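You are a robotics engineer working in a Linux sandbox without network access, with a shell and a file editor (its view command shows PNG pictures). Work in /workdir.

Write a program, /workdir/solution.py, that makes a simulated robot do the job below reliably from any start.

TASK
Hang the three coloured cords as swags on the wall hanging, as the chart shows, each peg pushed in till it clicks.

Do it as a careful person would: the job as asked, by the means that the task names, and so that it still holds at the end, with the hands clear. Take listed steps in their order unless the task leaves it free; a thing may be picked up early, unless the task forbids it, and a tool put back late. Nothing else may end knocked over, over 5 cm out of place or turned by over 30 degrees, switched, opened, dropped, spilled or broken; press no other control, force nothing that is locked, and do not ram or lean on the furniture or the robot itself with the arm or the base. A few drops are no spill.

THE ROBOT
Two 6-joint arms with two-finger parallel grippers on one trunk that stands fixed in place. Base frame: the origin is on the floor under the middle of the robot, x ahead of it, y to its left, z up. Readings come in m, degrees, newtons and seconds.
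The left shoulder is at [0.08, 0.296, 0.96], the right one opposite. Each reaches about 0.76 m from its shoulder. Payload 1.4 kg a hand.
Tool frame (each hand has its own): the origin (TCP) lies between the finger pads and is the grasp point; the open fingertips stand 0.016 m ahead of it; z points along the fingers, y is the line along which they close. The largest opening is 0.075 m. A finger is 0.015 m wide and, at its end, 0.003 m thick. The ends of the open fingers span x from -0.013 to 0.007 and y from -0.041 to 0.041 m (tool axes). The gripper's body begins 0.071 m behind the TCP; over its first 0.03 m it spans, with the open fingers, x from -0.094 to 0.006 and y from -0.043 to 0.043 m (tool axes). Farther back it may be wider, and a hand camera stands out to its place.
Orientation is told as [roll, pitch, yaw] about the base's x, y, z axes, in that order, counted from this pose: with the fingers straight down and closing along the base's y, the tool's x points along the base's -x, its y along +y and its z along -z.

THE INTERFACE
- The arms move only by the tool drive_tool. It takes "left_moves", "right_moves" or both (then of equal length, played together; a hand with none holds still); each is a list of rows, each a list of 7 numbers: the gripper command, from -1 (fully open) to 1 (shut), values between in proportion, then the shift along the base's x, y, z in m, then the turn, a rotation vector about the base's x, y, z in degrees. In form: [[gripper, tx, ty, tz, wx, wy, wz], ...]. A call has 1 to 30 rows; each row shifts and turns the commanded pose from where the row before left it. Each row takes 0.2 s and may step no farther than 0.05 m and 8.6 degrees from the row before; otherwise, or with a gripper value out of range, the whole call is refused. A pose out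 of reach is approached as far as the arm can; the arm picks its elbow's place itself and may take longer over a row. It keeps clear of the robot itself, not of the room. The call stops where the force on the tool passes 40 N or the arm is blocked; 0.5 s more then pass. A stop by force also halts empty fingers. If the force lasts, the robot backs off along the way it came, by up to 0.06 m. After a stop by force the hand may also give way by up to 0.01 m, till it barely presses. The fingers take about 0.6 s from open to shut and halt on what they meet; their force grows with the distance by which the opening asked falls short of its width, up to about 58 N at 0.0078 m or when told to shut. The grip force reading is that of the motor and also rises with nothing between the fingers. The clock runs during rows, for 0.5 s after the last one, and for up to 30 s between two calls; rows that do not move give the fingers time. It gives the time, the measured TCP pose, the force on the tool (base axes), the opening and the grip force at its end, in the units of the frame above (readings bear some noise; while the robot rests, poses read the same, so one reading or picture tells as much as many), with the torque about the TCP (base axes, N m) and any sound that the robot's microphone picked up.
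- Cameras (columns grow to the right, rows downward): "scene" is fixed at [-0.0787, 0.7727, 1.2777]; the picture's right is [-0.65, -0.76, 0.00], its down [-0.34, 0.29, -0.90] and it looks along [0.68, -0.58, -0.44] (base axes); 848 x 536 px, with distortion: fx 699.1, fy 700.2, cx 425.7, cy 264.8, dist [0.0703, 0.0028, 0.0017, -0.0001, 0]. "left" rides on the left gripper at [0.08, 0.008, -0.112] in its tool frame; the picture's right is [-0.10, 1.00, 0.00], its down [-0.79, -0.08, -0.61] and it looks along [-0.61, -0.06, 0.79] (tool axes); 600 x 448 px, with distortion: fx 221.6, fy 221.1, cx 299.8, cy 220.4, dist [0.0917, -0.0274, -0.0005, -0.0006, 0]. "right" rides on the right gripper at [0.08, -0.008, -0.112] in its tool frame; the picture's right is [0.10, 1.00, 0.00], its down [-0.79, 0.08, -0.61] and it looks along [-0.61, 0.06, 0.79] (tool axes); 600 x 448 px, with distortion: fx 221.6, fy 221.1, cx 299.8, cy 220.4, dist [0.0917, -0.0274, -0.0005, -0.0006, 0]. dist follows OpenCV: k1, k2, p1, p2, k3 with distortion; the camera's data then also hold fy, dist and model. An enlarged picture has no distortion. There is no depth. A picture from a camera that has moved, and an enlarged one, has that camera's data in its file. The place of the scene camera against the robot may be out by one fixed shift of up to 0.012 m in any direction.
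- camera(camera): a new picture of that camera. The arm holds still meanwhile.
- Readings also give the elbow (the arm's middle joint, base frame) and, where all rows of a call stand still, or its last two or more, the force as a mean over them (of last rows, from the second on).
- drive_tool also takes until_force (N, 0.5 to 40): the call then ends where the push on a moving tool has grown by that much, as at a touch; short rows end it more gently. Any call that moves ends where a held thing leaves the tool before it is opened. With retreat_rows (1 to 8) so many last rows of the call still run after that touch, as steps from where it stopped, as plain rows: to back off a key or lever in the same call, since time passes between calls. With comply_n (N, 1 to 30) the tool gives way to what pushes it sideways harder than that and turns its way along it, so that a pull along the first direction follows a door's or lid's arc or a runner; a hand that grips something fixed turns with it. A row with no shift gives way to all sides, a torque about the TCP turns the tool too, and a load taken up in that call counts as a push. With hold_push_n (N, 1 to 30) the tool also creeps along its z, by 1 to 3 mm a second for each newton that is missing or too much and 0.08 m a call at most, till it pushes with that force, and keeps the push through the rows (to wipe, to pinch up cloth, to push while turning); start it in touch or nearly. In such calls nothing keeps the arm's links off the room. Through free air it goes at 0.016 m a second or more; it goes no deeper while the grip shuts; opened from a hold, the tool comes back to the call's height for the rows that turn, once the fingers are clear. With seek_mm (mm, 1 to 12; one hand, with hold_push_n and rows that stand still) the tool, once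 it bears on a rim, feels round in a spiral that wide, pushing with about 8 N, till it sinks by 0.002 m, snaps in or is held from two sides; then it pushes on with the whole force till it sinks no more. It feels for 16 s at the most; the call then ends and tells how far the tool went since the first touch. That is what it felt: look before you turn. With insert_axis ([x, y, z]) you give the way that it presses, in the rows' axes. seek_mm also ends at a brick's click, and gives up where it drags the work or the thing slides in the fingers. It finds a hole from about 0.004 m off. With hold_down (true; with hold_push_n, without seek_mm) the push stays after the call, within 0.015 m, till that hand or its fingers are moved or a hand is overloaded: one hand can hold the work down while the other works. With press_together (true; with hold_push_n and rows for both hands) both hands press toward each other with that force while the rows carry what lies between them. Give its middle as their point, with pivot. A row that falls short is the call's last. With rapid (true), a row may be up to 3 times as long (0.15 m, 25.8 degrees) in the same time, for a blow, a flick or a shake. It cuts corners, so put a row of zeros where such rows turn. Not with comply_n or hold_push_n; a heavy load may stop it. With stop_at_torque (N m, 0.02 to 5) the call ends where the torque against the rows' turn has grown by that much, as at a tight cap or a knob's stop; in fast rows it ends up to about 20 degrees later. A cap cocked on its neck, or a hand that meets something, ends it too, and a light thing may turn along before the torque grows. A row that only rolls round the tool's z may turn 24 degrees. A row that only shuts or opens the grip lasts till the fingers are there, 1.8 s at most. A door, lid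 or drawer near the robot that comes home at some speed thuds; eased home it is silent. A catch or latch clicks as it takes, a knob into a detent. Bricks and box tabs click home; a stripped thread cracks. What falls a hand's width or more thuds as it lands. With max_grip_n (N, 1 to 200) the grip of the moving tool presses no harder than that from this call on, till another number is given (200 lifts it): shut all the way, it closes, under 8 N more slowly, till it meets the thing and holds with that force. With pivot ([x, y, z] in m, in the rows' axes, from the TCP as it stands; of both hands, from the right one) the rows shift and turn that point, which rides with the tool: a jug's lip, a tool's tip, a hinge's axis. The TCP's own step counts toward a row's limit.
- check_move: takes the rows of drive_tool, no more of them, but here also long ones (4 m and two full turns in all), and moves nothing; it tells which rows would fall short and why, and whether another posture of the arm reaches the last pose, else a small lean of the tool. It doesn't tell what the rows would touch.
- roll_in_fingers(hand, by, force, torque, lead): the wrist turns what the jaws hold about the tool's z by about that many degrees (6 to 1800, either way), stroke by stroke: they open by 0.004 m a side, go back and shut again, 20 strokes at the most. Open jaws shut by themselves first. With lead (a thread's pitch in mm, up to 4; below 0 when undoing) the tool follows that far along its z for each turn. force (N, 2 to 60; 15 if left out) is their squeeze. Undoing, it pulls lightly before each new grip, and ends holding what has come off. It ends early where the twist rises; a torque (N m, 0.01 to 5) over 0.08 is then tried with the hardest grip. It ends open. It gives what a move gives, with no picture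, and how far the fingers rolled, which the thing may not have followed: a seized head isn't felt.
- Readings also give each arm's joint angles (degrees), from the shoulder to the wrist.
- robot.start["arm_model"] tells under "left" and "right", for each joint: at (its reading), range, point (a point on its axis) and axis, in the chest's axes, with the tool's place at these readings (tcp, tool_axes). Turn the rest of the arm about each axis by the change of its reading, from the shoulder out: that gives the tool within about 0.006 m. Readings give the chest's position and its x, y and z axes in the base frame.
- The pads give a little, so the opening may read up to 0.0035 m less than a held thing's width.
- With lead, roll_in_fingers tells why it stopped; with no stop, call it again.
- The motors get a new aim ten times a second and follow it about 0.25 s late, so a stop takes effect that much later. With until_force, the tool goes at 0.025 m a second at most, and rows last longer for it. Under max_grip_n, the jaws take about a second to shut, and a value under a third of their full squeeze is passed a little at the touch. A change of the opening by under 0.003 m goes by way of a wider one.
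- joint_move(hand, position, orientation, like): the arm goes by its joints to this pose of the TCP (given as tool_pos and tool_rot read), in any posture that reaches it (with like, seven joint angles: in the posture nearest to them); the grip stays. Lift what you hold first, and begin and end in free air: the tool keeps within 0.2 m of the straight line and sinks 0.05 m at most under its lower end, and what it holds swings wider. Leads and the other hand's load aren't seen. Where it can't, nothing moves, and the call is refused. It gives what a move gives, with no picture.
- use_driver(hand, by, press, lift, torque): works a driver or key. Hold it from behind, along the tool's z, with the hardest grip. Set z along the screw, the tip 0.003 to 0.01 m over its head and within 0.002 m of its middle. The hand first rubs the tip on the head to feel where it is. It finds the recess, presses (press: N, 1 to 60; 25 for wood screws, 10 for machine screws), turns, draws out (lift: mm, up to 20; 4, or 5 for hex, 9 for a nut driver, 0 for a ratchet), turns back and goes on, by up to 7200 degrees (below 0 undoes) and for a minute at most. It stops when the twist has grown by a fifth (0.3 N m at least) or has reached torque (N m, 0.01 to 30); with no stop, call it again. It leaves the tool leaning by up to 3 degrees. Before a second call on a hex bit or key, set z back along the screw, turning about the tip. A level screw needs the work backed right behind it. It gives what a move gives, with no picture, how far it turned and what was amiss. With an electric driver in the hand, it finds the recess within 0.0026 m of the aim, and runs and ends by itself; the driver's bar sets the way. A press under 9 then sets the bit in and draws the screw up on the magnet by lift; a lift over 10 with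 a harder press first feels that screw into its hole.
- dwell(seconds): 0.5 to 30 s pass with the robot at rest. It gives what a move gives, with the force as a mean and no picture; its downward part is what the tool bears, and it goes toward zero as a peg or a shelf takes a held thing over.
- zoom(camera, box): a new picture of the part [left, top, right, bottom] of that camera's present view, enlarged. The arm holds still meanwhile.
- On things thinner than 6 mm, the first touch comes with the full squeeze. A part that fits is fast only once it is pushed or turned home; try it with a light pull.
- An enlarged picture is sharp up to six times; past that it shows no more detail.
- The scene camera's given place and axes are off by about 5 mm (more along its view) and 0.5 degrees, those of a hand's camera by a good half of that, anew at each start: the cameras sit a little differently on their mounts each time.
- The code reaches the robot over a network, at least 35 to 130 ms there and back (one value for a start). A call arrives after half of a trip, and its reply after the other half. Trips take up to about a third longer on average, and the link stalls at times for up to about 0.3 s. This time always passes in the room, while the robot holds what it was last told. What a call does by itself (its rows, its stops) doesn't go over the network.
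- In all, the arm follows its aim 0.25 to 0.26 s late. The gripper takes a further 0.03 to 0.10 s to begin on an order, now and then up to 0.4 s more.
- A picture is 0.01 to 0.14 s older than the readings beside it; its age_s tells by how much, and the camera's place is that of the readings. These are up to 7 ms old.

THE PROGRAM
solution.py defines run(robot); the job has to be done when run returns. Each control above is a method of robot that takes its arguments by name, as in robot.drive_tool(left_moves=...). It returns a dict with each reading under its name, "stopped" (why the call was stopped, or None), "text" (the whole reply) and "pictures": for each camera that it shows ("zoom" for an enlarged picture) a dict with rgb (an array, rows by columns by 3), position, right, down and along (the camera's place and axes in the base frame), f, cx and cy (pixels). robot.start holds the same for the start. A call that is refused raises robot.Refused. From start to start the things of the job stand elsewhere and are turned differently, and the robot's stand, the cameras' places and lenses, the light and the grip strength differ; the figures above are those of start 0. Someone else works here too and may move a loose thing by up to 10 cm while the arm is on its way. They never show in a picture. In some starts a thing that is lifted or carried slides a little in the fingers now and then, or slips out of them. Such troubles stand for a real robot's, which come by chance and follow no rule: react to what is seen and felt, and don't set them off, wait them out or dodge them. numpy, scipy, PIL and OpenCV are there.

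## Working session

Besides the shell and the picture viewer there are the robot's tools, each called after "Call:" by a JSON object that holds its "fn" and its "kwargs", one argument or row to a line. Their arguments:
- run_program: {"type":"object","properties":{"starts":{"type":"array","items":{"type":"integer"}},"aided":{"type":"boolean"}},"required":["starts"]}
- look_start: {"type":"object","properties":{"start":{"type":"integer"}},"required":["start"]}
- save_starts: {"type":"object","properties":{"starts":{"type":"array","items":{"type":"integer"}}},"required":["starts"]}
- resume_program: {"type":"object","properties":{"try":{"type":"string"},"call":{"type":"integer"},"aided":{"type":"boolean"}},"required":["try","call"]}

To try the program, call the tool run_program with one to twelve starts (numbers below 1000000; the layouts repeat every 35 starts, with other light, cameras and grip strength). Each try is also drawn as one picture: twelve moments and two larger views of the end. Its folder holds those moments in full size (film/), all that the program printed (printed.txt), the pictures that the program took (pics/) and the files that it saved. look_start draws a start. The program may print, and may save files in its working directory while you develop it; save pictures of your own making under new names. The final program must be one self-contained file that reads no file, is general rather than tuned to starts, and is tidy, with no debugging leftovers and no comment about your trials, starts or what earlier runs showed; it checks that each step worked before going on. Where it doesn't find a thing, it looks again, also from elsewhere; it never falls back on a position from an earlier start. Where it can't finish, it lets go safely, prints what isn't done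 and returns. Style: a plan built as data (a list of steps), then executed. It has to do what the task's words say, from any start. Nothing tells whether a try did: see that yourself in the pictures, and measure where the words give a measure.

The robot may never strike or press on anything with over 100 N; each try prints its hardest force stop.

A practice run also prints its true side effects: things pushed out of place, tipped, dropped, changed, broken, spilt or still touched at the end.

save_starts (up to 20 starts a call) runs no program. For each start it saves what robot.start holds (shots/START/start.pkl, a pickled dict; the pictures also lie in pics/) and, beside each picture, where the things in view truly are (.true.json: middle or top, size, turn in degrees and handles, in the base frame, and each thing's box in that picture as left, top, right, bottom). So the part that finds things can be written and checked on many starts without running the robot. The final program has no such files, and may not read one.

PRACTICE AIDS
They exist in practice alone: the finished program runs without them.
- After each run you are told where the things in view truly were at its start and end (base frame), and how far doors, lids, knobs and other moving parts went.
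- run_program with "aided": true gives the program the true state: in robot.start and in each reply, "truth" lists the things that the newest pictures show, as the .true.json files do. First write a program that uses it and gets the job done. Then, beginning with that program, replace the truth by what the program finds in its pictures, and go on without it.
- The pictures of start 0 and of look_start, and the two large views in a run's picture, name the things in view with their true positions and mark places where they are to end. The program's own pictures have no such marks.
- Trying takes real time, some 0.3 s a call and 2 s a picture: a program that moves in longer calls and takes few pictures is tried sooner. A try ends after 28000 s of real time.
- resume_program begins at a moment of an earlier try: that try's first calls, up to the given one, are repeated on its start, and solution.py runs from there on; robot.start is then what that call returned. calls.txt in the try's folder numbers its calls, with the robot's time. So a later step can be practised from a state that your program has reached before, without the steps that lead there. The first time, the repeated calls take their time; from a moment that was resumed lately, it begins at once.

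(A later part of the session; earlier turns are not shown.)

```bash
cd /workdir; for d in $(ls -d runs/* | tail -4); do echo == $d; cut -c1-200 $d/log.txt; done
```

```text
== runs/010_start10
3 row 0 None
6 row 0 None
9 row 0 None
11 row 0 None
13 row 0 None
16 row 0 None
19 row 0 None
22 row 0 None
25 row 0 None
28 row 0 None
31 row 0 None
34 row 0 None
37 row 0 None
40 row 0 None
43 row 0 None
46 row 0 None
== runs/010_start20
3 row 8 ([507.1, 164.1, 800.5], [-2.7, 0.2])
3 stand ([-0.0, -0.0, 0.0], [0.0, 2.6, 0.0]) 12345678
5 row 8 ([524.8, 142.9, 822.0], [-2.6, 0.0])
5 stand ([0.0, -0.0, -0.0], [0.0, 0.2, 0.0]) 12345678
7 row 8 ([527.9, 148.5, 821.6], [-1.3, 0.0])
7 stand ([-0.0, 0.0, 0.0], [-0.0, 0.0, -0.0]) 12345678
9 row 8 ([527.5, 148.1, 820.9], [-1.2, 0.0])
9 stand ([-0.0, -0.0, 0.0], [0.0, -0.2, 0.0]) 12345678
11 fingers [-1.2, -4.0, 0.9] 0.77
calibrated left True [-0.0, 0.1, -0.5, -2.6, -1.3, 3.3] ([527.5, 148.1, 820.5], [-0.9, 0.0]) t 14.9 23
14 row 8 ([508.8, 177.1, 842.0], [-0.0, 0.1])
14 stand ([0.0, -0.0, -0.0], [0.0, -1.6, 0.0]) 12345678
16 row 8 ([519.9, 143.6, 820.9], [-2.3, 0.0])
16 stand ([0.0, -0.0, -0.0], [0.0, -0.4, 0.0]) 12345678
18 row 8 ([519.7, 142.0, 819.1], [-2.4, 0.0])
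18 stand ([0.0, -0.0, -0.0], [0.0, -0.2, 0.0]) 12345678
20 fingers [-0.9, 0.3, -4.6] 0.83
calibrated right True [-2.5, 1.2, 0.4, 2.0, 0.5, -0.7] ([521.0, 141.2, 819.5], [-2.4, 0.0]) t 29.8 45
23 likely [('o', 599, 499), ('o', 604, 414), ('o', 532, 264), ('o', 536, 348), ('o', 538, 319), ('o', 566, 408), ('o', 560, 493)]
24 peg ([600.7, 497.1, 726.7], [7.3, 0.0]) moved [1.8, -1.7, 1.7] [-0.8, -0.0, -0.7] q 0.75 orange truth o [17.7, -23.9, -3.3] 10.0 90
25 peg ([612.3, 413.9, 726.2], [7.2, 0.3]) moved [8.6, -0.8, 1.2] [-0.1, -0.3, -0.8] q 0.76 orange truth o [15.3, -24.1, -3.8] 10.0 90
orange 2
28 likely [('y', 506, -164), ('g', 607, -150), ('g', 635, -223)]
29 peg ([608.7, -149.6, 720.2], [26.0, 0.2]) moved [2.2, -0.2, -4.8] [0.8, -0.2, 2.0] q 0.7 green truth g [-5.3, -22.6, -9.8] 28.0 90
30 peg ([647.1, -225.1, 717.6], [25.8, 0.0]) moved [9.4, -8.1, -7.4] [0.0, -0.0, -6.2] q 0.8 green truth g [-6.9, -24.1, -12.4] 28.0 90
green 2
32 likely [('y', 506, -164), ('g', 607, -150), ('g', 635, -223)]
33 peg ([506.4, -164.7, 722.3], [-5.5, -0.4]) moved [0.4, -0.3, -2.8] [0.7, 0.3, -5.5] q 0.85 yellow truth y [-6.6, -18.7, -7.7] -3.0 90
yellow 1
== runs/010_start28
3 row 8 ([472.5, -39.0, 826.1], [0.2, 0.0])
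3 stand ([-0.0, 0.0, 0.0], [0.0, -0.6, 0.0]) 12345678
5 row 8 ([467.0, -41.5, 829.1], [0.2, 0.0])
5 stand ([-0.0, 0.0, 0.0], [-0.0, -0.8, -0.0]) 12345678
7 row 8 ([466.2, -42.5, 823.0], [-0.7, 0.0])
7 stand ([-0.0, 0.0, 0.0], [-0.0, -0.0, -0.0]) 12345678
9 row 8 ([465.7, -45.9, 824.0], [-0.7, 0.0])
9 stand ([0.0, 0.0, -0.0], [-0.0, -0.2, -0.0]) 12345678
11 fingers [-5.4, 1.0, -0.0] 0.8
calibrated left True [-0.0, 0.7, 0.3, -0.2, -1.0, -0.6] ([465.2, -43.8, 821.5], [-0.7, 0.0]) t 14.8 23
14 row 8 ([466.0, -37.0, 827.6], [0.2, 0.0])
14 stand ([-0.0, 0.0, 0.0], [-0.0, -1.2, -0.0]) 12345678
16 row 8 ([461.8, -42.9, 818.8], [-0.8, 0.0])
16 stand ([-0.0, 0.0, 0.0], [-0.0, 0.2, -0.0]) 12345678
18 row 8 ([464.1, -40.2, 822.0], [-0.2, 0.0])
18 stand ([-0.0, -0.0, 0.0], [0.0, -0.2, 0.0]) 12345678
20 fingers [-1.0, 2.0, -0.7] 0.79
calibrated right True [-0.7, 0.5, 0.4, -0.1, -1.2, 0.0] ([464.1, -39.9, 819.3], [-0.1, 0.0]) t 31.6 46
23 likely [('-', 776, 81), ('o', 612, 240), ('o', 610, 324), ('o', 467, 173), ('o', 470, 90), ('o', 510, 291), ('o', 541, 242), ('o', 563, 324)]
24 peg ([628.4, 239.3, 717.7], [0.6, -0.5]) moved [16.8, -0.8, -7.1] [-1.4, 0.4, 0.6] q 0.67 orange truth o [0.4, -0.7, -12.3] 1.0 90
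25 peg ([628.0, 324.3, 717.6], [0.4, 0.2]) moved [17.7, 0.5, -7.2] [1.5, -0.2, 0.4] q 0.73 orange truth o [2.0, 0.3, -12.4] 1.0 90
orange 2
28 likely [('g', 752, -175), ('g', 738, -256), ('o', 645, -656)]
29 peg ([755.6, -171.7, 717.8], [-2.8, -0.4]) moved [3.7, 3.3, -7.0] [0.7, 0.4, -2.8] q 0.71 green truth g [-6.4, -0.7, -12.2] -3.0 90
30 peg ([757.4, -254.5, 713.9], [-2.9, -0.6]) moved [19.2, 1.7, -10.9] [1.1, 0.6, -2.9] q 0.45 green truth g [0.4, 0.5, -16.1] -3.0 90
green 2
32 likely [('g', 752, -175), ('g', 739, -256), ('o', 645, -656)]
34 likely [('o', 278, 72), ('o', 464, -221), ('o', 468, -138), ('o', 273, -68), ('o', 516, -218)]
36 likely [('y', 407, -292), ('y', 356, -419), ('g', 650, -150), ('o', 277, -364), ('o', 280, -297), ('o', 278, -419), ('y', 273, -249), ('o', 643, -646), ('o', 281, -158), ('o', 280, -208), ('y', 586
37 peg ([404.4, -291.9, 724.8], [-21.1, -0.5]) moved [-2.1, -0.8, 0.0] [0.3, 0.5, -5.1] q 0.83 yellow truth y [-6.6, -0.9, -5.2] -21.0 90
38 peg ([356.1, -418.5, 724.4], [-20.9, -1.0]) moved [-0.3, 0.3, -0.4] [-0.0, 1.0, 3.1] q 0.84 yellow truth y [-6.9, -0.5, -5.6] -21.0 90
yellow 2
== runs/010_start9
3 row 7 ([462.6, -19.9, 833.5], [-1.8, 0.0])
5 row 8 ([457.3, -58.6, 837.8], [-1.7, 0.0])
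5 stand ([0.0, 0.0, -0.0], [-0.0, -2.8, -0.0]) 12345678
7 row 8 ([442.7, -53.6, 823.5], [-2.5, 0.0])
7 stand ([-0.0, 0.0, 0.0], [-0.0, -0.2, -0.0]) 12345678
9 row 8 ([444.4, -51.8, 822.8], [-2.6, 0.0])
9 stand ([-0.0, 0.0, 0.0], [-0.0, 0.0, -0.0]) 12345678
11 row 8 ([443.6, -48.5, 823.8], [-1.8, 0.0])
11 stand ([-0.0, -0.0, 0.0], [0.0, -0.2, 0.0]) 12345678
13 fingers [4.7, 0.3, -3.5] 0.86
calibrated left True [-0.0, 0.3, 0.5, 2.5, -1.2, 1.0] ([442.4, -48.0, 823.1], [-1.4, 0.0]) t 16.9 27
16 row 8 ([469.5, -43.1, 824.7], [-0.9, 0.0])
16 stand ([-0.0, 0.0, 0.0], [-0.0, -1.0, -0.0]) 12345678
18 row 8 ([455.8, -37.1, 821.7], [-0.2, 0.0])
18 stand ([-0.0, 0.0, 0.0], [-0.0, 0.4, -0.0]) 12345678
20 row 8 ([463.4, -34.2, 827.1], [0.6, 0.0])
20 stand ([0.0, 0.0, -0.0], [-0.0, -0.4, -0.0]) 12345678
22 fingers [0.5, 3.1, -0.1] 0.84
calibrated right True [0.3, -0.2, 0.0, -0.3, -2.1, -0.9] ([461.8, -31.9, 822.3], [1.0, 0.0]) t 33.5 50
25 likely [('o', 602, 254), ('o', 573, 176), ('o', 458, 184), ('o', 459, 104), ('o', 473, 20), ('o', 631, 75), ('o', 514, 134), ('o', 543, 273), ('o', 488, 249)]
26 peg ([616.2, 250.9, 720.8], [-19.8, -0.3]) moved [14.7, 1.0, -6.9] [1.6, 0.2, -3.8] q 0.75 orange truth o [-10.8, 12.9, -9.2] -20.0 90
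27 peg ([587.1, 171.2, 720.8], [-19.6, -0.2]) moved [15.0, -1.1, -7.0] [0.3, 0.2, -3.6] q 0.78 orange truth o [-9.9, 12.2, -9.2] -20.0 90
orange 2
30 likely [('y', 448, -422), ('g', 618, -234), ('g', 611, -316), ('o', 471, -230), ('o', 485, -123), ('o', 467, -165), ('o', 653, -625)]
31 peg ([625.1, -232.2, 722.6], [-5.5, -0.3]) moved [7.0, 1.3, -5.2] [0.8, 0.3, -5.5] q 0.78 green truth g [0.1, 13.8, -7.4] -6.0 90
32 peg ([617.3, -316.3, 722.0], [-5.6, -0.4]) moved [6.7, -0.3, -5.8] [0.9, 0.3, -5.6] q 0.73 green truth g [1.3, 12.7, -8.0] -6.0 90
green 2
34 likely [('y', 448, -422), ('g', 618, -234), ('g', 611, -316), ('o', 472, -230), ('o', 482, -125), ('o', 466, -164), ('o', 653, -625)]
35 peg ([448.2, -422.0, 726.4], [35.8, -0.0]) moved [0.1, 0.2, -1.3] [0.7, 0.1, 3.8] q 0.89 yellow truth y [0.2, 10.0, -3.6] 35.0 90
yellow 1
```

```bash
cd /workdir && ls && wc -l src/*.py && cat src/a_head.py src/b_geom.py src/c_view.py
```

```text
__pycache__
an.py
an2.py
build.py
dev.py
kin.py
last.sh
lib.py
mont.py
pics
probe.py
runs
shots
solution.py
spy.py
src
start0
t1.py
t2.py
t3.py
t4.py
t5.py
v
   17 src/a_head.py
   86 src/b_geom.py
  117 src/c_view.py
  175 src/d_peg.py
  124 src/e_stand.py
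   26 src/f_fingers.py
  227 src/g_arm.py
  210 src/h_bench.py
  982 total
"""Hangs the three coloured cords as swags on the wall hanging.

Every peg is found and gripped by the hand's camera, lined up with its hole by the
same camera, and pushed along its own axis till the microphone hears the click.
Lengths are in metres and angles in radians, unless a name says otherwise.
"""
from collections import namedtuple
from itertools import combinations

import cv2
import numpy as np
from scipy import ndimage
from scipy.optimize import least_squares
from scipy.spatial.transform import Rotation

DEG = np.pi / 180
UP = np.array([0.0, 0.0, 1.0])
# ---------------------------------------------------------------- geometry

def unit(v):
    v = np.asarray(v, float)
    return v / (np.linalg.norm(v, axis=-1, keepdims=True) + 1e-12)


def length(v):
    return np.linalg.norm(v, axis=-1)


def turn(rotvec):
    return Rotation.from_rotvec(rotvec).as_matrix()


def turn_between(first, second):
    return Rotation.from_matrix(second @ first.T).as_rotvec()


def heading(v):
    return np.arctan2(v[1], v[0])


def wrapped(angle):
    return (angle + np.pi) % (2 * np.pi) - np.pi


def squared_up(axes):
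    u, _, vt = np.linalg.svd(np.asarray(axes, float))
    return u @ vt


class Pose:
    """A place `p` and three axes, the columns of `R`."""

    def __init__(self, p, R=None):
        self.p = np.array(p, float)
        self.R = np.eye(3) if R is None else np.array(R, float)

    @staticmethod
    def level(p, yaw):
        return Pose(p, turn(yaw * UP))

    @property
    def yaw(self):
        return heading(self.R[:, 0])

    def __matmul__(self, other):
        return Pose(self.world(other.p), self.R @ other.R)

    def inverse(self):
        return Pose(-self.R.T @ self.p, self.R.T)

    def world(self, points):
        return np.asarray(points, float) @ self.R.T + self.p

    def local(self, points):
        return (np.asarray(points, float) - self.p) @ self.R

    def shifted(self, by):
        return Pose(self.p + by, self.R)

    def nudged(self, step):
        return Pose(self.p + step[:3], turn(step[3:]) @ self.R)

    def step_to(self, other):
        return np.r_[other.p - self.p, turn_between(self.R, other.R)]


def spread(shift_axes, shifts, turn_axes, turns):
    """The doubt about a pose: each column is one standard deviation of a nudge."""
    doubt = np.zeros((6, 6))
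    doubt[:3, :3] = shift_axes * np.asarray(shifts)
    doubt[3:, 3:] = turn_axes * np.asarray(turns)
    return doubt


def axes_along(direction):
    """Axes with x along the direction and y level."""
    x = unit(direction)
    y = unit(np.cross(UP, x) + [0, 1e-6, 0])
    return np.column_stack([x, y, np.cross(x, y)])


def gap_to_box(points, box):
    return length(np.maximum(np.maximum(np.subtract(box[0], points), np.subtract(points, box[1])), 0))
# ---------------------------------------------------------------- pictures

def sample(image, uv):
    """Bilinear values of the image at pixel places of any shape."""
    flat = np.asarray(uv, np.float32).reshape(-1, 2)
    rows = np.resize(flat, (len(flat) // 512 + 1, 512, 2))
    got = cv2.remap(image, rows, None, cv2.INTER_LINEAR, borderMode=cv2.BORDER_REPLICATE)
    return got.reshape((-1,) + image.shape[2:])[:len(flat)].reshape(uv.shape[:-1] + image.shape[2:])


def ramp(value, low, high):
    return np.clip((value - low) / (high - low), 0, 1)


def brownness(rgb):
    """How much each pixel looks like the wood of a peg, from 0 to 1."""
    r, g, b = np.moveaxis(np.log(rgb + 8), -1, 0)
    return (ramp(r - g, 0.03, 0.16) * ramp((r - g) - 0.45 * (g - b), -0.03, 0.05)).astype(np.float32)


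class View:
    """An undistorted picture and the camera that took it."""
    EDGE_BINS = 12

    def __init__(self, picture):
        self.rgb = np.asarray(picture["rgb"], np.float32)
        axes = squared_up(np.column_stack([picture[k] for k in ("right", "down", "along")]))
        self.camera = Pose(picture["position"], axes)
        self.f = picture["f"]
        self.centre = np.array([picture["cx"], picture["cy"]])
        self.size = np.array(self.rgb.shape[1::-1])
        self.soft = cv2.GaussianBlur(self.rgb, (0, 0), 1.1)
        self.tone = np.log(self.soft + 25)
        self.brown = brownness(self.soft)
        self._edge_gaps = None

    def project(self, points):
        q = self.camera.local(points)
        return self.f * q[..., :2] / np.maximum(q[..., 2:], 1e-3) + self.centre

    def rays(self, uv):
        flat = (np.asarray(uv, float) - self.centre) / self.f
        return unit(np.concatenate([flat, np.ones_like(flat[..., :1])], -1) @ self.camera.R.T)

    def at_height(self, uv, z):
        rays = self.rays(uv)
        return self.camera.p + rays * (z - self.camera.p[2]) / np.minimum(rays[..., 2:], -1e-3)

    def shows(self, uv, margin=2):
        return np.all((uv >= margin) & (uv <= self.size - 1 - margin), axis=-1)

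    def scale_at(self, point):
        """Pixels per metre at that place."""
        return self.f / max(self.camera.local(point)[2], 0.02)

    def edge_gaps(self):
        """For each direction, every pixel's distance from the nearest edge that runs that way."""
        if self._edge_gaps is None:
            gx, gy = (cv2.Sobel(self.tone, cv2.CV_32F, *d) / 8 for d in ((1, 0), (0, 1)))
            xx, xy, yy = (cv2.GaussianBlur((a * b).mean(2), (0, 0), 1.0)
                          for a, b in ((gx, gx), (gx, gy), (gy, gy)))
            angle = 0.5 * np.arctan2(2 * xy, xx - yy)
            power = np.sqrt(np.hypot(2 * xy, xx - yy))
            grid = np.dstack(np.meshgrid(*map(np.arange, self.size)))
            across = np.dstack([np.cos(angle), np.sin(angle)])
            crest = (power >= sample(power, grid + across)) & (power >= sample(power, grid - across))
            crest &= power > max(0.009, 3.5 * np.percentile(power[power > 1e-4], 25))
            gaps = []
            for k in range(self.EDGE_BINS):
                mine = crest & (np.cos(2 * angle - 2 * np.pi * k / self.EDGE_BINS) > np.cos(36 * DEG))
                gaps.append(cv2.distanceTransform((~mine).astype(np.uint8), cv2.DIST_L2, 3))
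            self._edge_gaps = np.minimum(gaps, 99)
        return self._edge_gaps

    def gap_to_edge(self, uv, along):
        """Distance in pixels from each place to an edge that runs in the given direction."""
        angle = np.arctan2(along[..., 0], -along[..., 1])
        k = np.rint(angle * self.EDGE_BINS / np.pi).astype(int) % self.EDGE_BINS
        at = np.clip(np.rint(uv), 0, self.size - 1).astype(int)
        return np.where(self.shows(uv), self.edge_gaps()[k, at[..., 1], at[..., 0]], 99)

    def snap(self, uv, normals, reach):
        """The nearest clear edge along each normal: its offset in pixels, and a weight."""
        steps = np.arange(-reach - 1, reach + 1.01, 0.5)
        tones = sample(self.tone, uv[:, None] + steps[:, None] * normals[:, None])
        slope = length(tones[:, 2:] - tones[:, :-2]) / np.sqrt(3)
        before, here, after = slope[:, :-2], slope[:, 1:-1], slope[:, 2:]
        steps = steps[2:-2]
        clear = ramp(here, 0.008, 0.03) * (here >= before) * (here >= after)
        best = np.argmax(clear * here ** 0.3 * np.exp(-(steps / reach) ** 2), axis=1)
        before, here, after, clear = (a[np.arange(len(uv)), best] for a in (before, here, after, clear))
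        fine = 0.25 * (after - before) / (2 * here - before - after + 1e-9)
        return steps[best] + np.clip(fine, -0.5, 0.5), clear


def settle_on_edges(view, pose, prior, doubt, edges_of, reaches):
    """Moves a pose till the model's edges lie on those of the picture.

    `edges_of(pose)` gives points on the visible edges and their directions, in the model's axes.
    """
    whiten = np.linalg.inv(doubt)
    for reach in reaches:
        points, tangents = edges_of(pose)
        uv = view.project(pose.world(points))
        along = unit(view.project(pose.world(points + 1e-4 * tangents)) - uv)
        normals = along[:, ::-1] * [-1, 1]
        offset, weight = view.snap(uv, normals, reach)
        weight = weight * view.shows(uv, reach + 2)
        slopes = np.column_stack([
            ((view.project(pose.nudged(0.01 * d).world(points)) - uv) * normals).sum(1) / 0.01 for d in doubt.T])
        away = whiten @ prior.step_to(pose)
        step = np.zeros(6)
        for _ in range(4):
            w = 0.3 * weight / (1 + ((offset - slopes @ step) / (0.35 * reach)) ** 2) ** 2
            step = np.linalg.solve(slopes.T @ (w[:, None] * slopes) + np.eye(6), slopes.T @ (w * offset) - away)
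        pose = pose.nudged(doubt @ step)
    return pose
```

```bash
cd /workdir && cat src/d_peg.py src/e_stand.py
```

```text
# ---------------------------------------------------------------- pegs

class PegShape:
    """A peg's eight-sided head and its pin. x runs along the pin, from the peg's middle."""
    RINGS = ((-0.024, 0.0055), (-0.019, 0.0105), (0.005, 0.0105), (0.008, 0.0077))
    REAR, SHOULDER, TIP = -0.024, 0.008, 0.024
    HEAD = np.array([-0.007, 0.0, 0.0])
    RADIUS, PIN_RADIUS = 0.0105, 0.003

    def __init__(self):
        angles = (np.arange(8) + 0.5) * np.pi / 4
        around = np.column_stack([0 * angles, np.cos(angles), np.sin(angles)]) / np.cos(np.pi / 8)
        corner = np.array([around * r + [x, 0, 0] for x, r in self.RINGS])
        beside = np.roll(corner, -1, axis=1)
        facet = unit(np.cross(beside[:-1] - corner[:-1], corner[1:] - corner[:-1]))
        end = np.tile([1.0, 0, 0], (1, 8, 1))
        facet = np.concatenate([-end, facet, end])
        edges = [(corner[i, k], beside[i, k], facet[i, k], facet[i + 1, k]) for i in range(4) for k in range(8)]
        edges += [(corner[i, k], corner[i + 1, k], facet[i + 1, k], facet[i + 1, k - 1])
                  for i in range(3) for k in range(8)]
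        self.sparse, self.dense = (self._dotted(edges, gap) for gap in (0.0035, 0.001))

    @staticmethod
    def _dotted(edges, gap):
        dots = []
        for a, b, one, other in edges:
            count = max(1, round(length(b - a) / gap))
            dots += [(a + (b - a) * (i + 0.7) / (count + 0.4), unit(b - a), one, other) for i in range(count)]
        return [np.array(column) for column in zip(*dots)]

    def seen_from(self, eyes, dots, held):
        """For eyes in the peg's axes: edge points, directions, which show, and which are outline."""
        points, tangents, one, other = dots
        faces = [eyes @ n.T - (points * n).sum(1) > 0.03 * length(eyes)[:, None] for n in (one, other)]
        shown, outline = faces[0] | faces[1], faces[0] ^ faces[1]
        shown &= (points[:, 0] > self.REAR + 1e-4) | outline | (points[:, 2] > 0.001)
        if held:
            shown &= (np.abs(points[:, 1]) < 0.0099) | (points[:, 2] > 0.003) | (points[:, 0] < -0.017)
        count = len(eyes)
        side = unit(np.cross([1.0, 0, 0], eyes))[:, None] * self.PIN_RADIUS
        spots = np.outer(np.linspace(self.SHOULDER + 0.002, self.TIP - 0.003, len(points) // 36), [1, 0, 0])
        pin = np.concatenate([spots + side, spots - side], axis=1)
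        hidden_to = self.RINGS[2][0] - 0.011 * eyes[:, :1] / length(eyes[:, 1:])[:, None]
        return (np.concatenate([np.broadcast_to(points, (count,) + points.shape), pin], axis=1),
                np.concatenate([tangents, np.tile([1.0, 0, 0], (pin.shape[1], 1))]),
                np.concatenate([shown, pin[..., 0] > hidden_to], axis=1),
                np.concatenate([outline & shown, np.zeros(pin.shape[:2], bool)], axis=1))

    def match(self, view, places, turns, slack, held):
        """For many poses: the share of edges found within `slack` pixels, and the outline's contrast."""
        eyes = np.einsum("nji,nj->ni", turns, view.camera.p - places)
        points, tangents, shown, outline = self.seen_from(eyes, self.sparse, held)
        used = shown.any(0)
        points, tangents, shown, outline = points[:, used], tangents[used], shown[:, used], outline[:, used]
        back = turns.transpose(0, 2, 1)
        world = points @ back + places[:, None]
        uv = view.project(world)
        along = view.project(world + 1e-3 * tangents @ back) - uv
        weight = shown * length(along)
        found = (weight / (1 + (view.gap_to_edge(uv, along) / slack) ** 2)).sum(1) / (weight.sum(1) + 1e-9)
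        outward = uv - view.project(turns @ self.HEAD + places)[:, None]
        step = sample(view.brown, uv - 0.15 * outward) - sample(view.brown, uv + 0.15 * outward)
        return found, (step * weight * outline).sum(1) / ((weight * outline).sum(1) + 1e-9)

    def fit(self, view, prior, doubt, held=False):
        """The peg's pose near a guess, and how well the picture bears it out (0 to 1)."""
        rng = np.random.default_rng(0)
        millimetre = view.scale_at(prior.p) * 1e-3

        def merit(z, slack_mm):
            steps = z @ doubt.T
            found, contrast = self.match(view, prior.p + steps[:, :3], turn(steps[:, 3:]) @ prior.R,
                                         max(1.2, slack_mm * millimetre), held)
            return found + (0.1 if held else 0.3 * min(1, slack_mm)) * contrast - 0.004 * (z ** 2).sum(1)

        z = 1.2 * rng.standard_normal((1500, 6))
        z = z[np.argsort(-merit(z, 1.8))[:16]]
        for slack_mm, kept in ((1.8, 16), (1.5, 16), (1.2, 12), (1.0, 12), (0.8, 10), (0.6, 8), (0.5, 6), (0.4, 5)):
            sight = axes_along(prior.p - view.camera.p)
            stride = slack_mm * spread(sight, (4e-3, 6e-4, 6e-4), prior.R, (4 * DEG, 2.5 * DEG, 2.5 * DEG))
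            jumps = np.clip(rng.standard_normal((len(z), 36, 6)) @ np.linalg.solve(doubt, stride).T, -0.8, 0.8)
            jumps[:, 0] = 0
            tried = z[:, None] + jumps
            merits = merit(tried.reshape(-1, 6), slack_mm).reshape(len(z), -1)
            z = tried[np.arange(len(z)), merits.argmax(1)][np.argsort(-merits.max(1))[:kept]]
        poses = [self.polish(view, prior.nudged(doubt @ one), prior, doubt, held) for one in z]
        z = np.array([np.linalg.solve(doubt, prior.step_to(pose)) for pose in poses])
        best = poses[int(np.argmax(merit(z, 0.2)))]
        return best, self.quality(view, best, held)

    def polish(self, view, pose, prior, doubt, held):
        def edges_of(now):
            points, tangents, shown, _ = self.seen_from(now.local(view.camera.p)[None], self.dense, held)
            return points[0, shown[0]], tangents[shown[0]]

        wide = max(2.5, 1e-3 * view.scale_at(pose.p))
        return settle_on_edges(view, pose, prior, doubt, edges_of, (wide, wide, max(2, wide / 2), 2.5, 2))

    def quality(self, view, pose, held=False):
        slack = max(1.2, 2e-4 * view.scale_at(pose.p))
        return float(self.match(view, pose.p[None], pose.R[None], slack, held)[0][0])


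PEG = PegShape()
PEG_QUALITY = 0.4


def cord_colour(view, points):
    """The colour of the cord that runs through these places."""
    pixels = sample(view.soft, view.project(points)).reshape(-1, 3)
    chroma = np.ptp(pixels, axis=1)
    r, g, b = np.median(pixels[chroma >= np.median(chroma)], axis=0)
    hue = (r - g) / (max(r, g) - min(r, b) + 1e-6)
    if g + 8 < 1.12 * (b + 8):
        return None
    return "orange" if hue > 0.33 else "yellow" if hue > -0.3 else "green"


class TableMap:
    """The table around a place as seen from above, at the height of a lying peg's axis."""
    CELL = 0.00125

    def __init__(self, view, middle, radius):
        self.view, self.corner = view, middle - [radius, radius, 0]
        ticks = np.arange(0, 2 * radius, self.CELL)
        x, y = np.meshgrid(ticks, ticks)
        uv = view.project(self.corner + np.dstack([x, y, 0 * x]))
        self.shown = view.shows(uv)
        self.brown = sample(view.brown, uv) * self.shown
        tone = np.log(cv2.blur(sample(view.soft, uv), (3, 3)) + 20)
        ridge = cv2.morphologyEx(tone[..., 1] - tone[..., 2], cv2.MORPH_TOPHAT, self._disc(0.008).astype(np.uint8))
        self.ridge = (ramp(ridge, 0.06, 0.22) * self.shown).astype(np.float32)

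    def _disc(self, outer, inner=-1):
        n = int(outer / self.CELL)
        away = np.hypot(*np.mgrid[-n:n + 1, -n:n + 1]) * self.CELL
        return ((away <= outer) & (away > inner)).astype(np.float32)

    def cord_at(self, points):
        return sample(self.ridge, (points - self.corner)[..., :2] / self.CELL)

    def likely_pegs(self):
        """Brown lumps with a cord leading off: (colour, rough pose), the clearest first."""
        inside, around = (cv2.filter2D(self.brown, -1, k / k.sum()) for k in (self._disc(0.0115), self._disc(0.031, 0.025)))
        lump = cv2.GaussianBlur(inside - around, (0, 0), 2)
        back, aside, bend = np.meshgrid(np.arange(0.002, 0.04, 0.002), (-0.005, -0.0025, 0, 0.0025, 0.005),
                                        (-26, -16, -8, 0, 8, 16, 26), indexing="ij")
        arcs = np.stack([-0.02 - back, aside + bend * back ** 2 / 2, 0 * back], -1).reshape(len(back), -1, 3)
        yaws = np.arange(0, 360, 8) * DEG
        fans = np.array([arcs @ turn(yaw * UP).T for yaw in yaws])
        cost = (15 * np.abs(aside) + 0.004 * np.abs(bend))[0].ravel()
        found = []
        for row, column in np.argwhere((lump > 0.28) & (lump == ndimage.maximum_filter(lump, 15)) & self.shown):
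            head = self.corner + np.array([column, row, 0]) * self.CELL
            cord = self.cord_at(head + fans).mean(1) - cost
            way, arc = np.unravel_index(cord.argmax(), cord.shape)
            if cord.max() > 0.4:
                pose = Pose.level(head, yaws[way]) @ Pose(-PEG.HEAD)
                found.append((cord.max() * lump[row, column], cord_colour(self.view, head + fans[way, :, arc]), pose))
        return [one[1:] for one in sorted(found, key=lambda one: -one[0])]

    def follow_cord(self, peg, far=0.16, stride=0.005):
        """Poses along the cord behind a peg, each facing the way to the peg."""
        trails = [(0.0, [Pose.level(peg.world([PEG.REAR, 0, 0]), peg.yaw)])]
        for _ in range(int(far / stride)):
            longer = {}
            for merit, trail in trails:
                for bend in np.arange(-18, 19, 6) * DEG:
                    on = Pose.level(trail[-1].p, trail[-1].yaw + bend) @ Pose([-stride, 0, 0])
                    gain = merit + self.cord_at(on.world([(0, y, 0) for y in (-0.002, 0, 0.002)])).mean() - 2 * bend ** 2
                    key = (*np.rint(on.p[:2] / 0.002), round(on.yaw / 0.2))
                    if key not in longer or gain > longer[key][0]:
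                        longer[key] = (gain, trail + [on])
            trails = sorted(longer.values(), key=lambda one: -one[0])[:15]
        return [on for on in trails[0][1][3:] if self.cord_at(on.p[None])[0] > 0.4]
# ---------------------------------------------------------------- the wall hanging

# Its axes: the origin is the middle of the row of holes, x points into the bar, y to hole 1.
HOLE_PITCH = 0.044
HOLES = np.array([[0, (3.5 - i) * HOLE_PITCH, 0] for i in range(8)])
BAR_TOP, BAR_BOTTOM, BAR_END = 0.0314, -0.0162, 0.188
FOOT_TOP, FOOT_BOTTOM, FOOT_END, FOOT_DEPTH = -0.0907, -0.1034, 0.214, 0.06
TABLE = -0.105


def dark_dots(view):
    """The middles of the solid, round, dark spots that lie on pale wood."""
    red = view.soft[..., 0] + 4
    paper = cv2.morphologyEx(red, cv2.MORPH_CLOSE, np.ones((1, int(view.f * 0.075) | 1), np.uint8))
    dots = []
    for level in (0.55, 0.7, 0.82):
        labels, _ = ndimage.label(red < level * paper)
        for number, box in enumerate(ndimage.find_objects(labels), 1):
            spots = np.argwhere(labels[box] == number)[:, ::-1] + [box[1].start, box[0].start]
            if not 9 <= len(spots) <= (view.f * 0.06) ** 2:
                continue
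            sizes, axes = np.linalg.eigh(np.cov(spots.T, bias=True) + np.eye(2) / 12)
            radii, middle = 2 * np.sqrt(sizes), spots.mean(0)
            if len(spots) < 0.9 * np.pi * radii.prod() or radii[0] < 0.38 * radii[1]:
                continue
            angles = np.linspace(0, 2 * np.pi, 20, endpoint=False)
            ring = middle + (np.column_stack([np.cos(angles), np.sin(angles)]) * (1.3 * radii + 2)) @ axes.T
            r, g, b = np.log(sample(view.soft, ring) + 8).T
            wooden = np.median(g - b) > 0.1 and -0.1 < np.median(r - g) < np.median(g - b) + 0.1
            if wooden and np.ptp(r) < 0.45 and view.shows(ring).all() and all(length(middle - d) > 4 for d in dots):
                dots.append(middle)
    return np.reshape(dots, (-1, 2))


def fit_stand(view, prior, slack=0.018):
    """The hanging's pose near a guess and the numbers of the holes seen, or None and nothing."""
    dots = dark_dots(view)
    expected = view.project(prior.world(HOLES))
    scales = np.array([view.scale_at(p) for p in prior.world(HOLES)])
    doubt = spread(prior.R, (slack,) * 3, prior.R, (3 * DEG, 2.5 * DEG, 3 * DEG))

    def through(numbers, marks):
        def misses(z):
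            return np.r_[2 * (view.project(prior.nudged(doubt @ z).world(HOLES[numbers])) - marks).ravel(), z]
        solved = least_squares(misses, np.zeros(6), max_nfev=12)
        return prior.nudged(doubt @ solved.x), solved.cost

    def paired(places, within):
        gaps = length(places[:, None] - dots)
        numbers = np.flatnonzero(gaps.min(1) < np.maximum(within * scales, 1.2))
        return numbers, dots[gaps.argmin(1)[numbers]]

    trials = []
    for hole, dot in np.argwhere(length(expected[:, None] - dots) < slack * scales[:, None]):
        numbers, marks = paired(expected + (dots[dot] - expected[hole]) * scales[:, None] / scales[hole], 0.007)
        for within in (0.003, 0.001, 0.0006):
            if len(numbers) >= 3:
                numbers, marks = paired(view.project(through(numbers, marks)[0].world(HOLES)), within)
        if len(numbers) >= 3:
            pose, cost = through(numbers, marks)
            trials.append((3 * len(numbers) - cost, pose, numbers, marks))
    if not trials:
        return None, []
    _, pose, numbers, marks = max(trials, key=lambda trial: trial[0])

    # The holes leave the lean about their row open; the long edges of bar and foot settle it.
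    ys = np.linspace(-BAR_END, BAR_END, 60)
    edges = np.array([(0, y, z) for z in (FOOT_TOP, TABLE, BAR_TOP, BAR_BOTTOM) for y in ys])
    leans = np.linspace(-8, 8, 81) * DEG
    tried = [pose @ Pose((0, 0, 0), turn([0, lean, 0])) for lean in leans]
    uv = np.array([view.project(one.world(edges)) for one in tried])
    along = np.array([view.project(one.world(edges + [0, 1e-3, 0])) for one in tried]) - uv
    found = np.sum(1 / (1 + (view.gap_to_edge(uv, along) / 1.5) ** 2), axis=1)
    return tried[int(np.argmax(ndimage.gaussian_filter1d(found, 1.5) - 0.3 * (leans / DEG) ** 2))], numbers + 1


def stand_likeness(view, pose, span):
    """How clearly the bar's edges and the brown foot show along that stretch of holes (0 to 1)."""
    def line(z):
        return view.project(pose.world([(0, y, z) for y in np.linspace(-span / 2, span / 2, 40)]))

    slack = max(2.0, 0.003 * view.scale_at(pose.p))
    edges = [np.mean(view.gap_to_edge(uv, np.gradient(uv, axis=0)) < slack) for uv in map(line, (BAR_TOP, BAR_BOTTOM))]
    foot = max(sample(view.brown, line(z)).mean() for z in np.linspace(-0.12, -0.08, 12))
    return min(*edges, foot)


def find_hole_row(view):
    """The pose of the best row of evenly spaced holes and how many it has, with no guess to go by."""
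    dots = dark_dots(view)
    dots = dots[view.rays(dots)[:, 2] < -0.1]
    flat = view.at_height(dots, view.camera.p[2] - 1)
    rows = set()
    for row in map(list, combinations(range(len(dots)), 2)):
        stride = length(flat[row[0]] - flat[row[1]]) / length(flat[row[0]] - view.camera.p)
        if not HOLE_PITCH / 0.8 < stride < HOLE_PITCH / 0.12:
            continue
        for _ in range(2):
            while len(row) < 8:
                step = flat[row[-1]] - flat[row[-2]]
                near = int(np.argmin(length(flat - flat[row[-1]] - step)))
                aside = abs((dots[near] - dots[row[-1]]) @ (unit(dots[row[-1]] - dots[row[0]])[::-1] * [-1, 1]))
                if length(flat[near] - flat[row[-1]] - step) > 0.15 * length(step) or aside > 1.5:
                    break
                row.append(near)
            row.reverse()
        if len(row) >= 4:
            rows.add(min(tuple(row), tuple(row[::-1])))
    best = (0, None, 0)
    for row in map(list, rows):
        span = HOLE_PITCH * (len(row) - 1)
        if np.cross(flat[row[-1]] - view.camera.p, flat[row[0]] - view.camera.p)[2] < 0:
            row.reverse()
        ends = view.camera.p + (flat[[row[0], row[-1]]] - view.camera.p) * span / length(flat[row[0]] - flat[row[-1]])
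        guess = Pose.level(ends.mean(0), heading(ends[0] - ends[1]) - np.pi / 2)
        holes = np.outer(np.linspace(span / 2, -span / 2, len(row)), [0, 1, 0])
        doubt = spread(guess.R, (0.05,) * 3, guess.R, (3 * DEG, 0.1 * DEG, 10 * DEG))
        solved = least_squares(
            lambda z: np.r_[3 * (view.project(guess.nudged(doubt @ z).world(holes)) - dots[row]).ravel(), z], np.zeros(6))
        pose = guess.nudged(doubt @ solved.x)
        likeness = stand_likeness(view, pose, span)
        if likeness > 0.35 and likeness * len(row) > best[0]:
            best = (likeness * len(row), pose, len(row))
    return best[1:]
```

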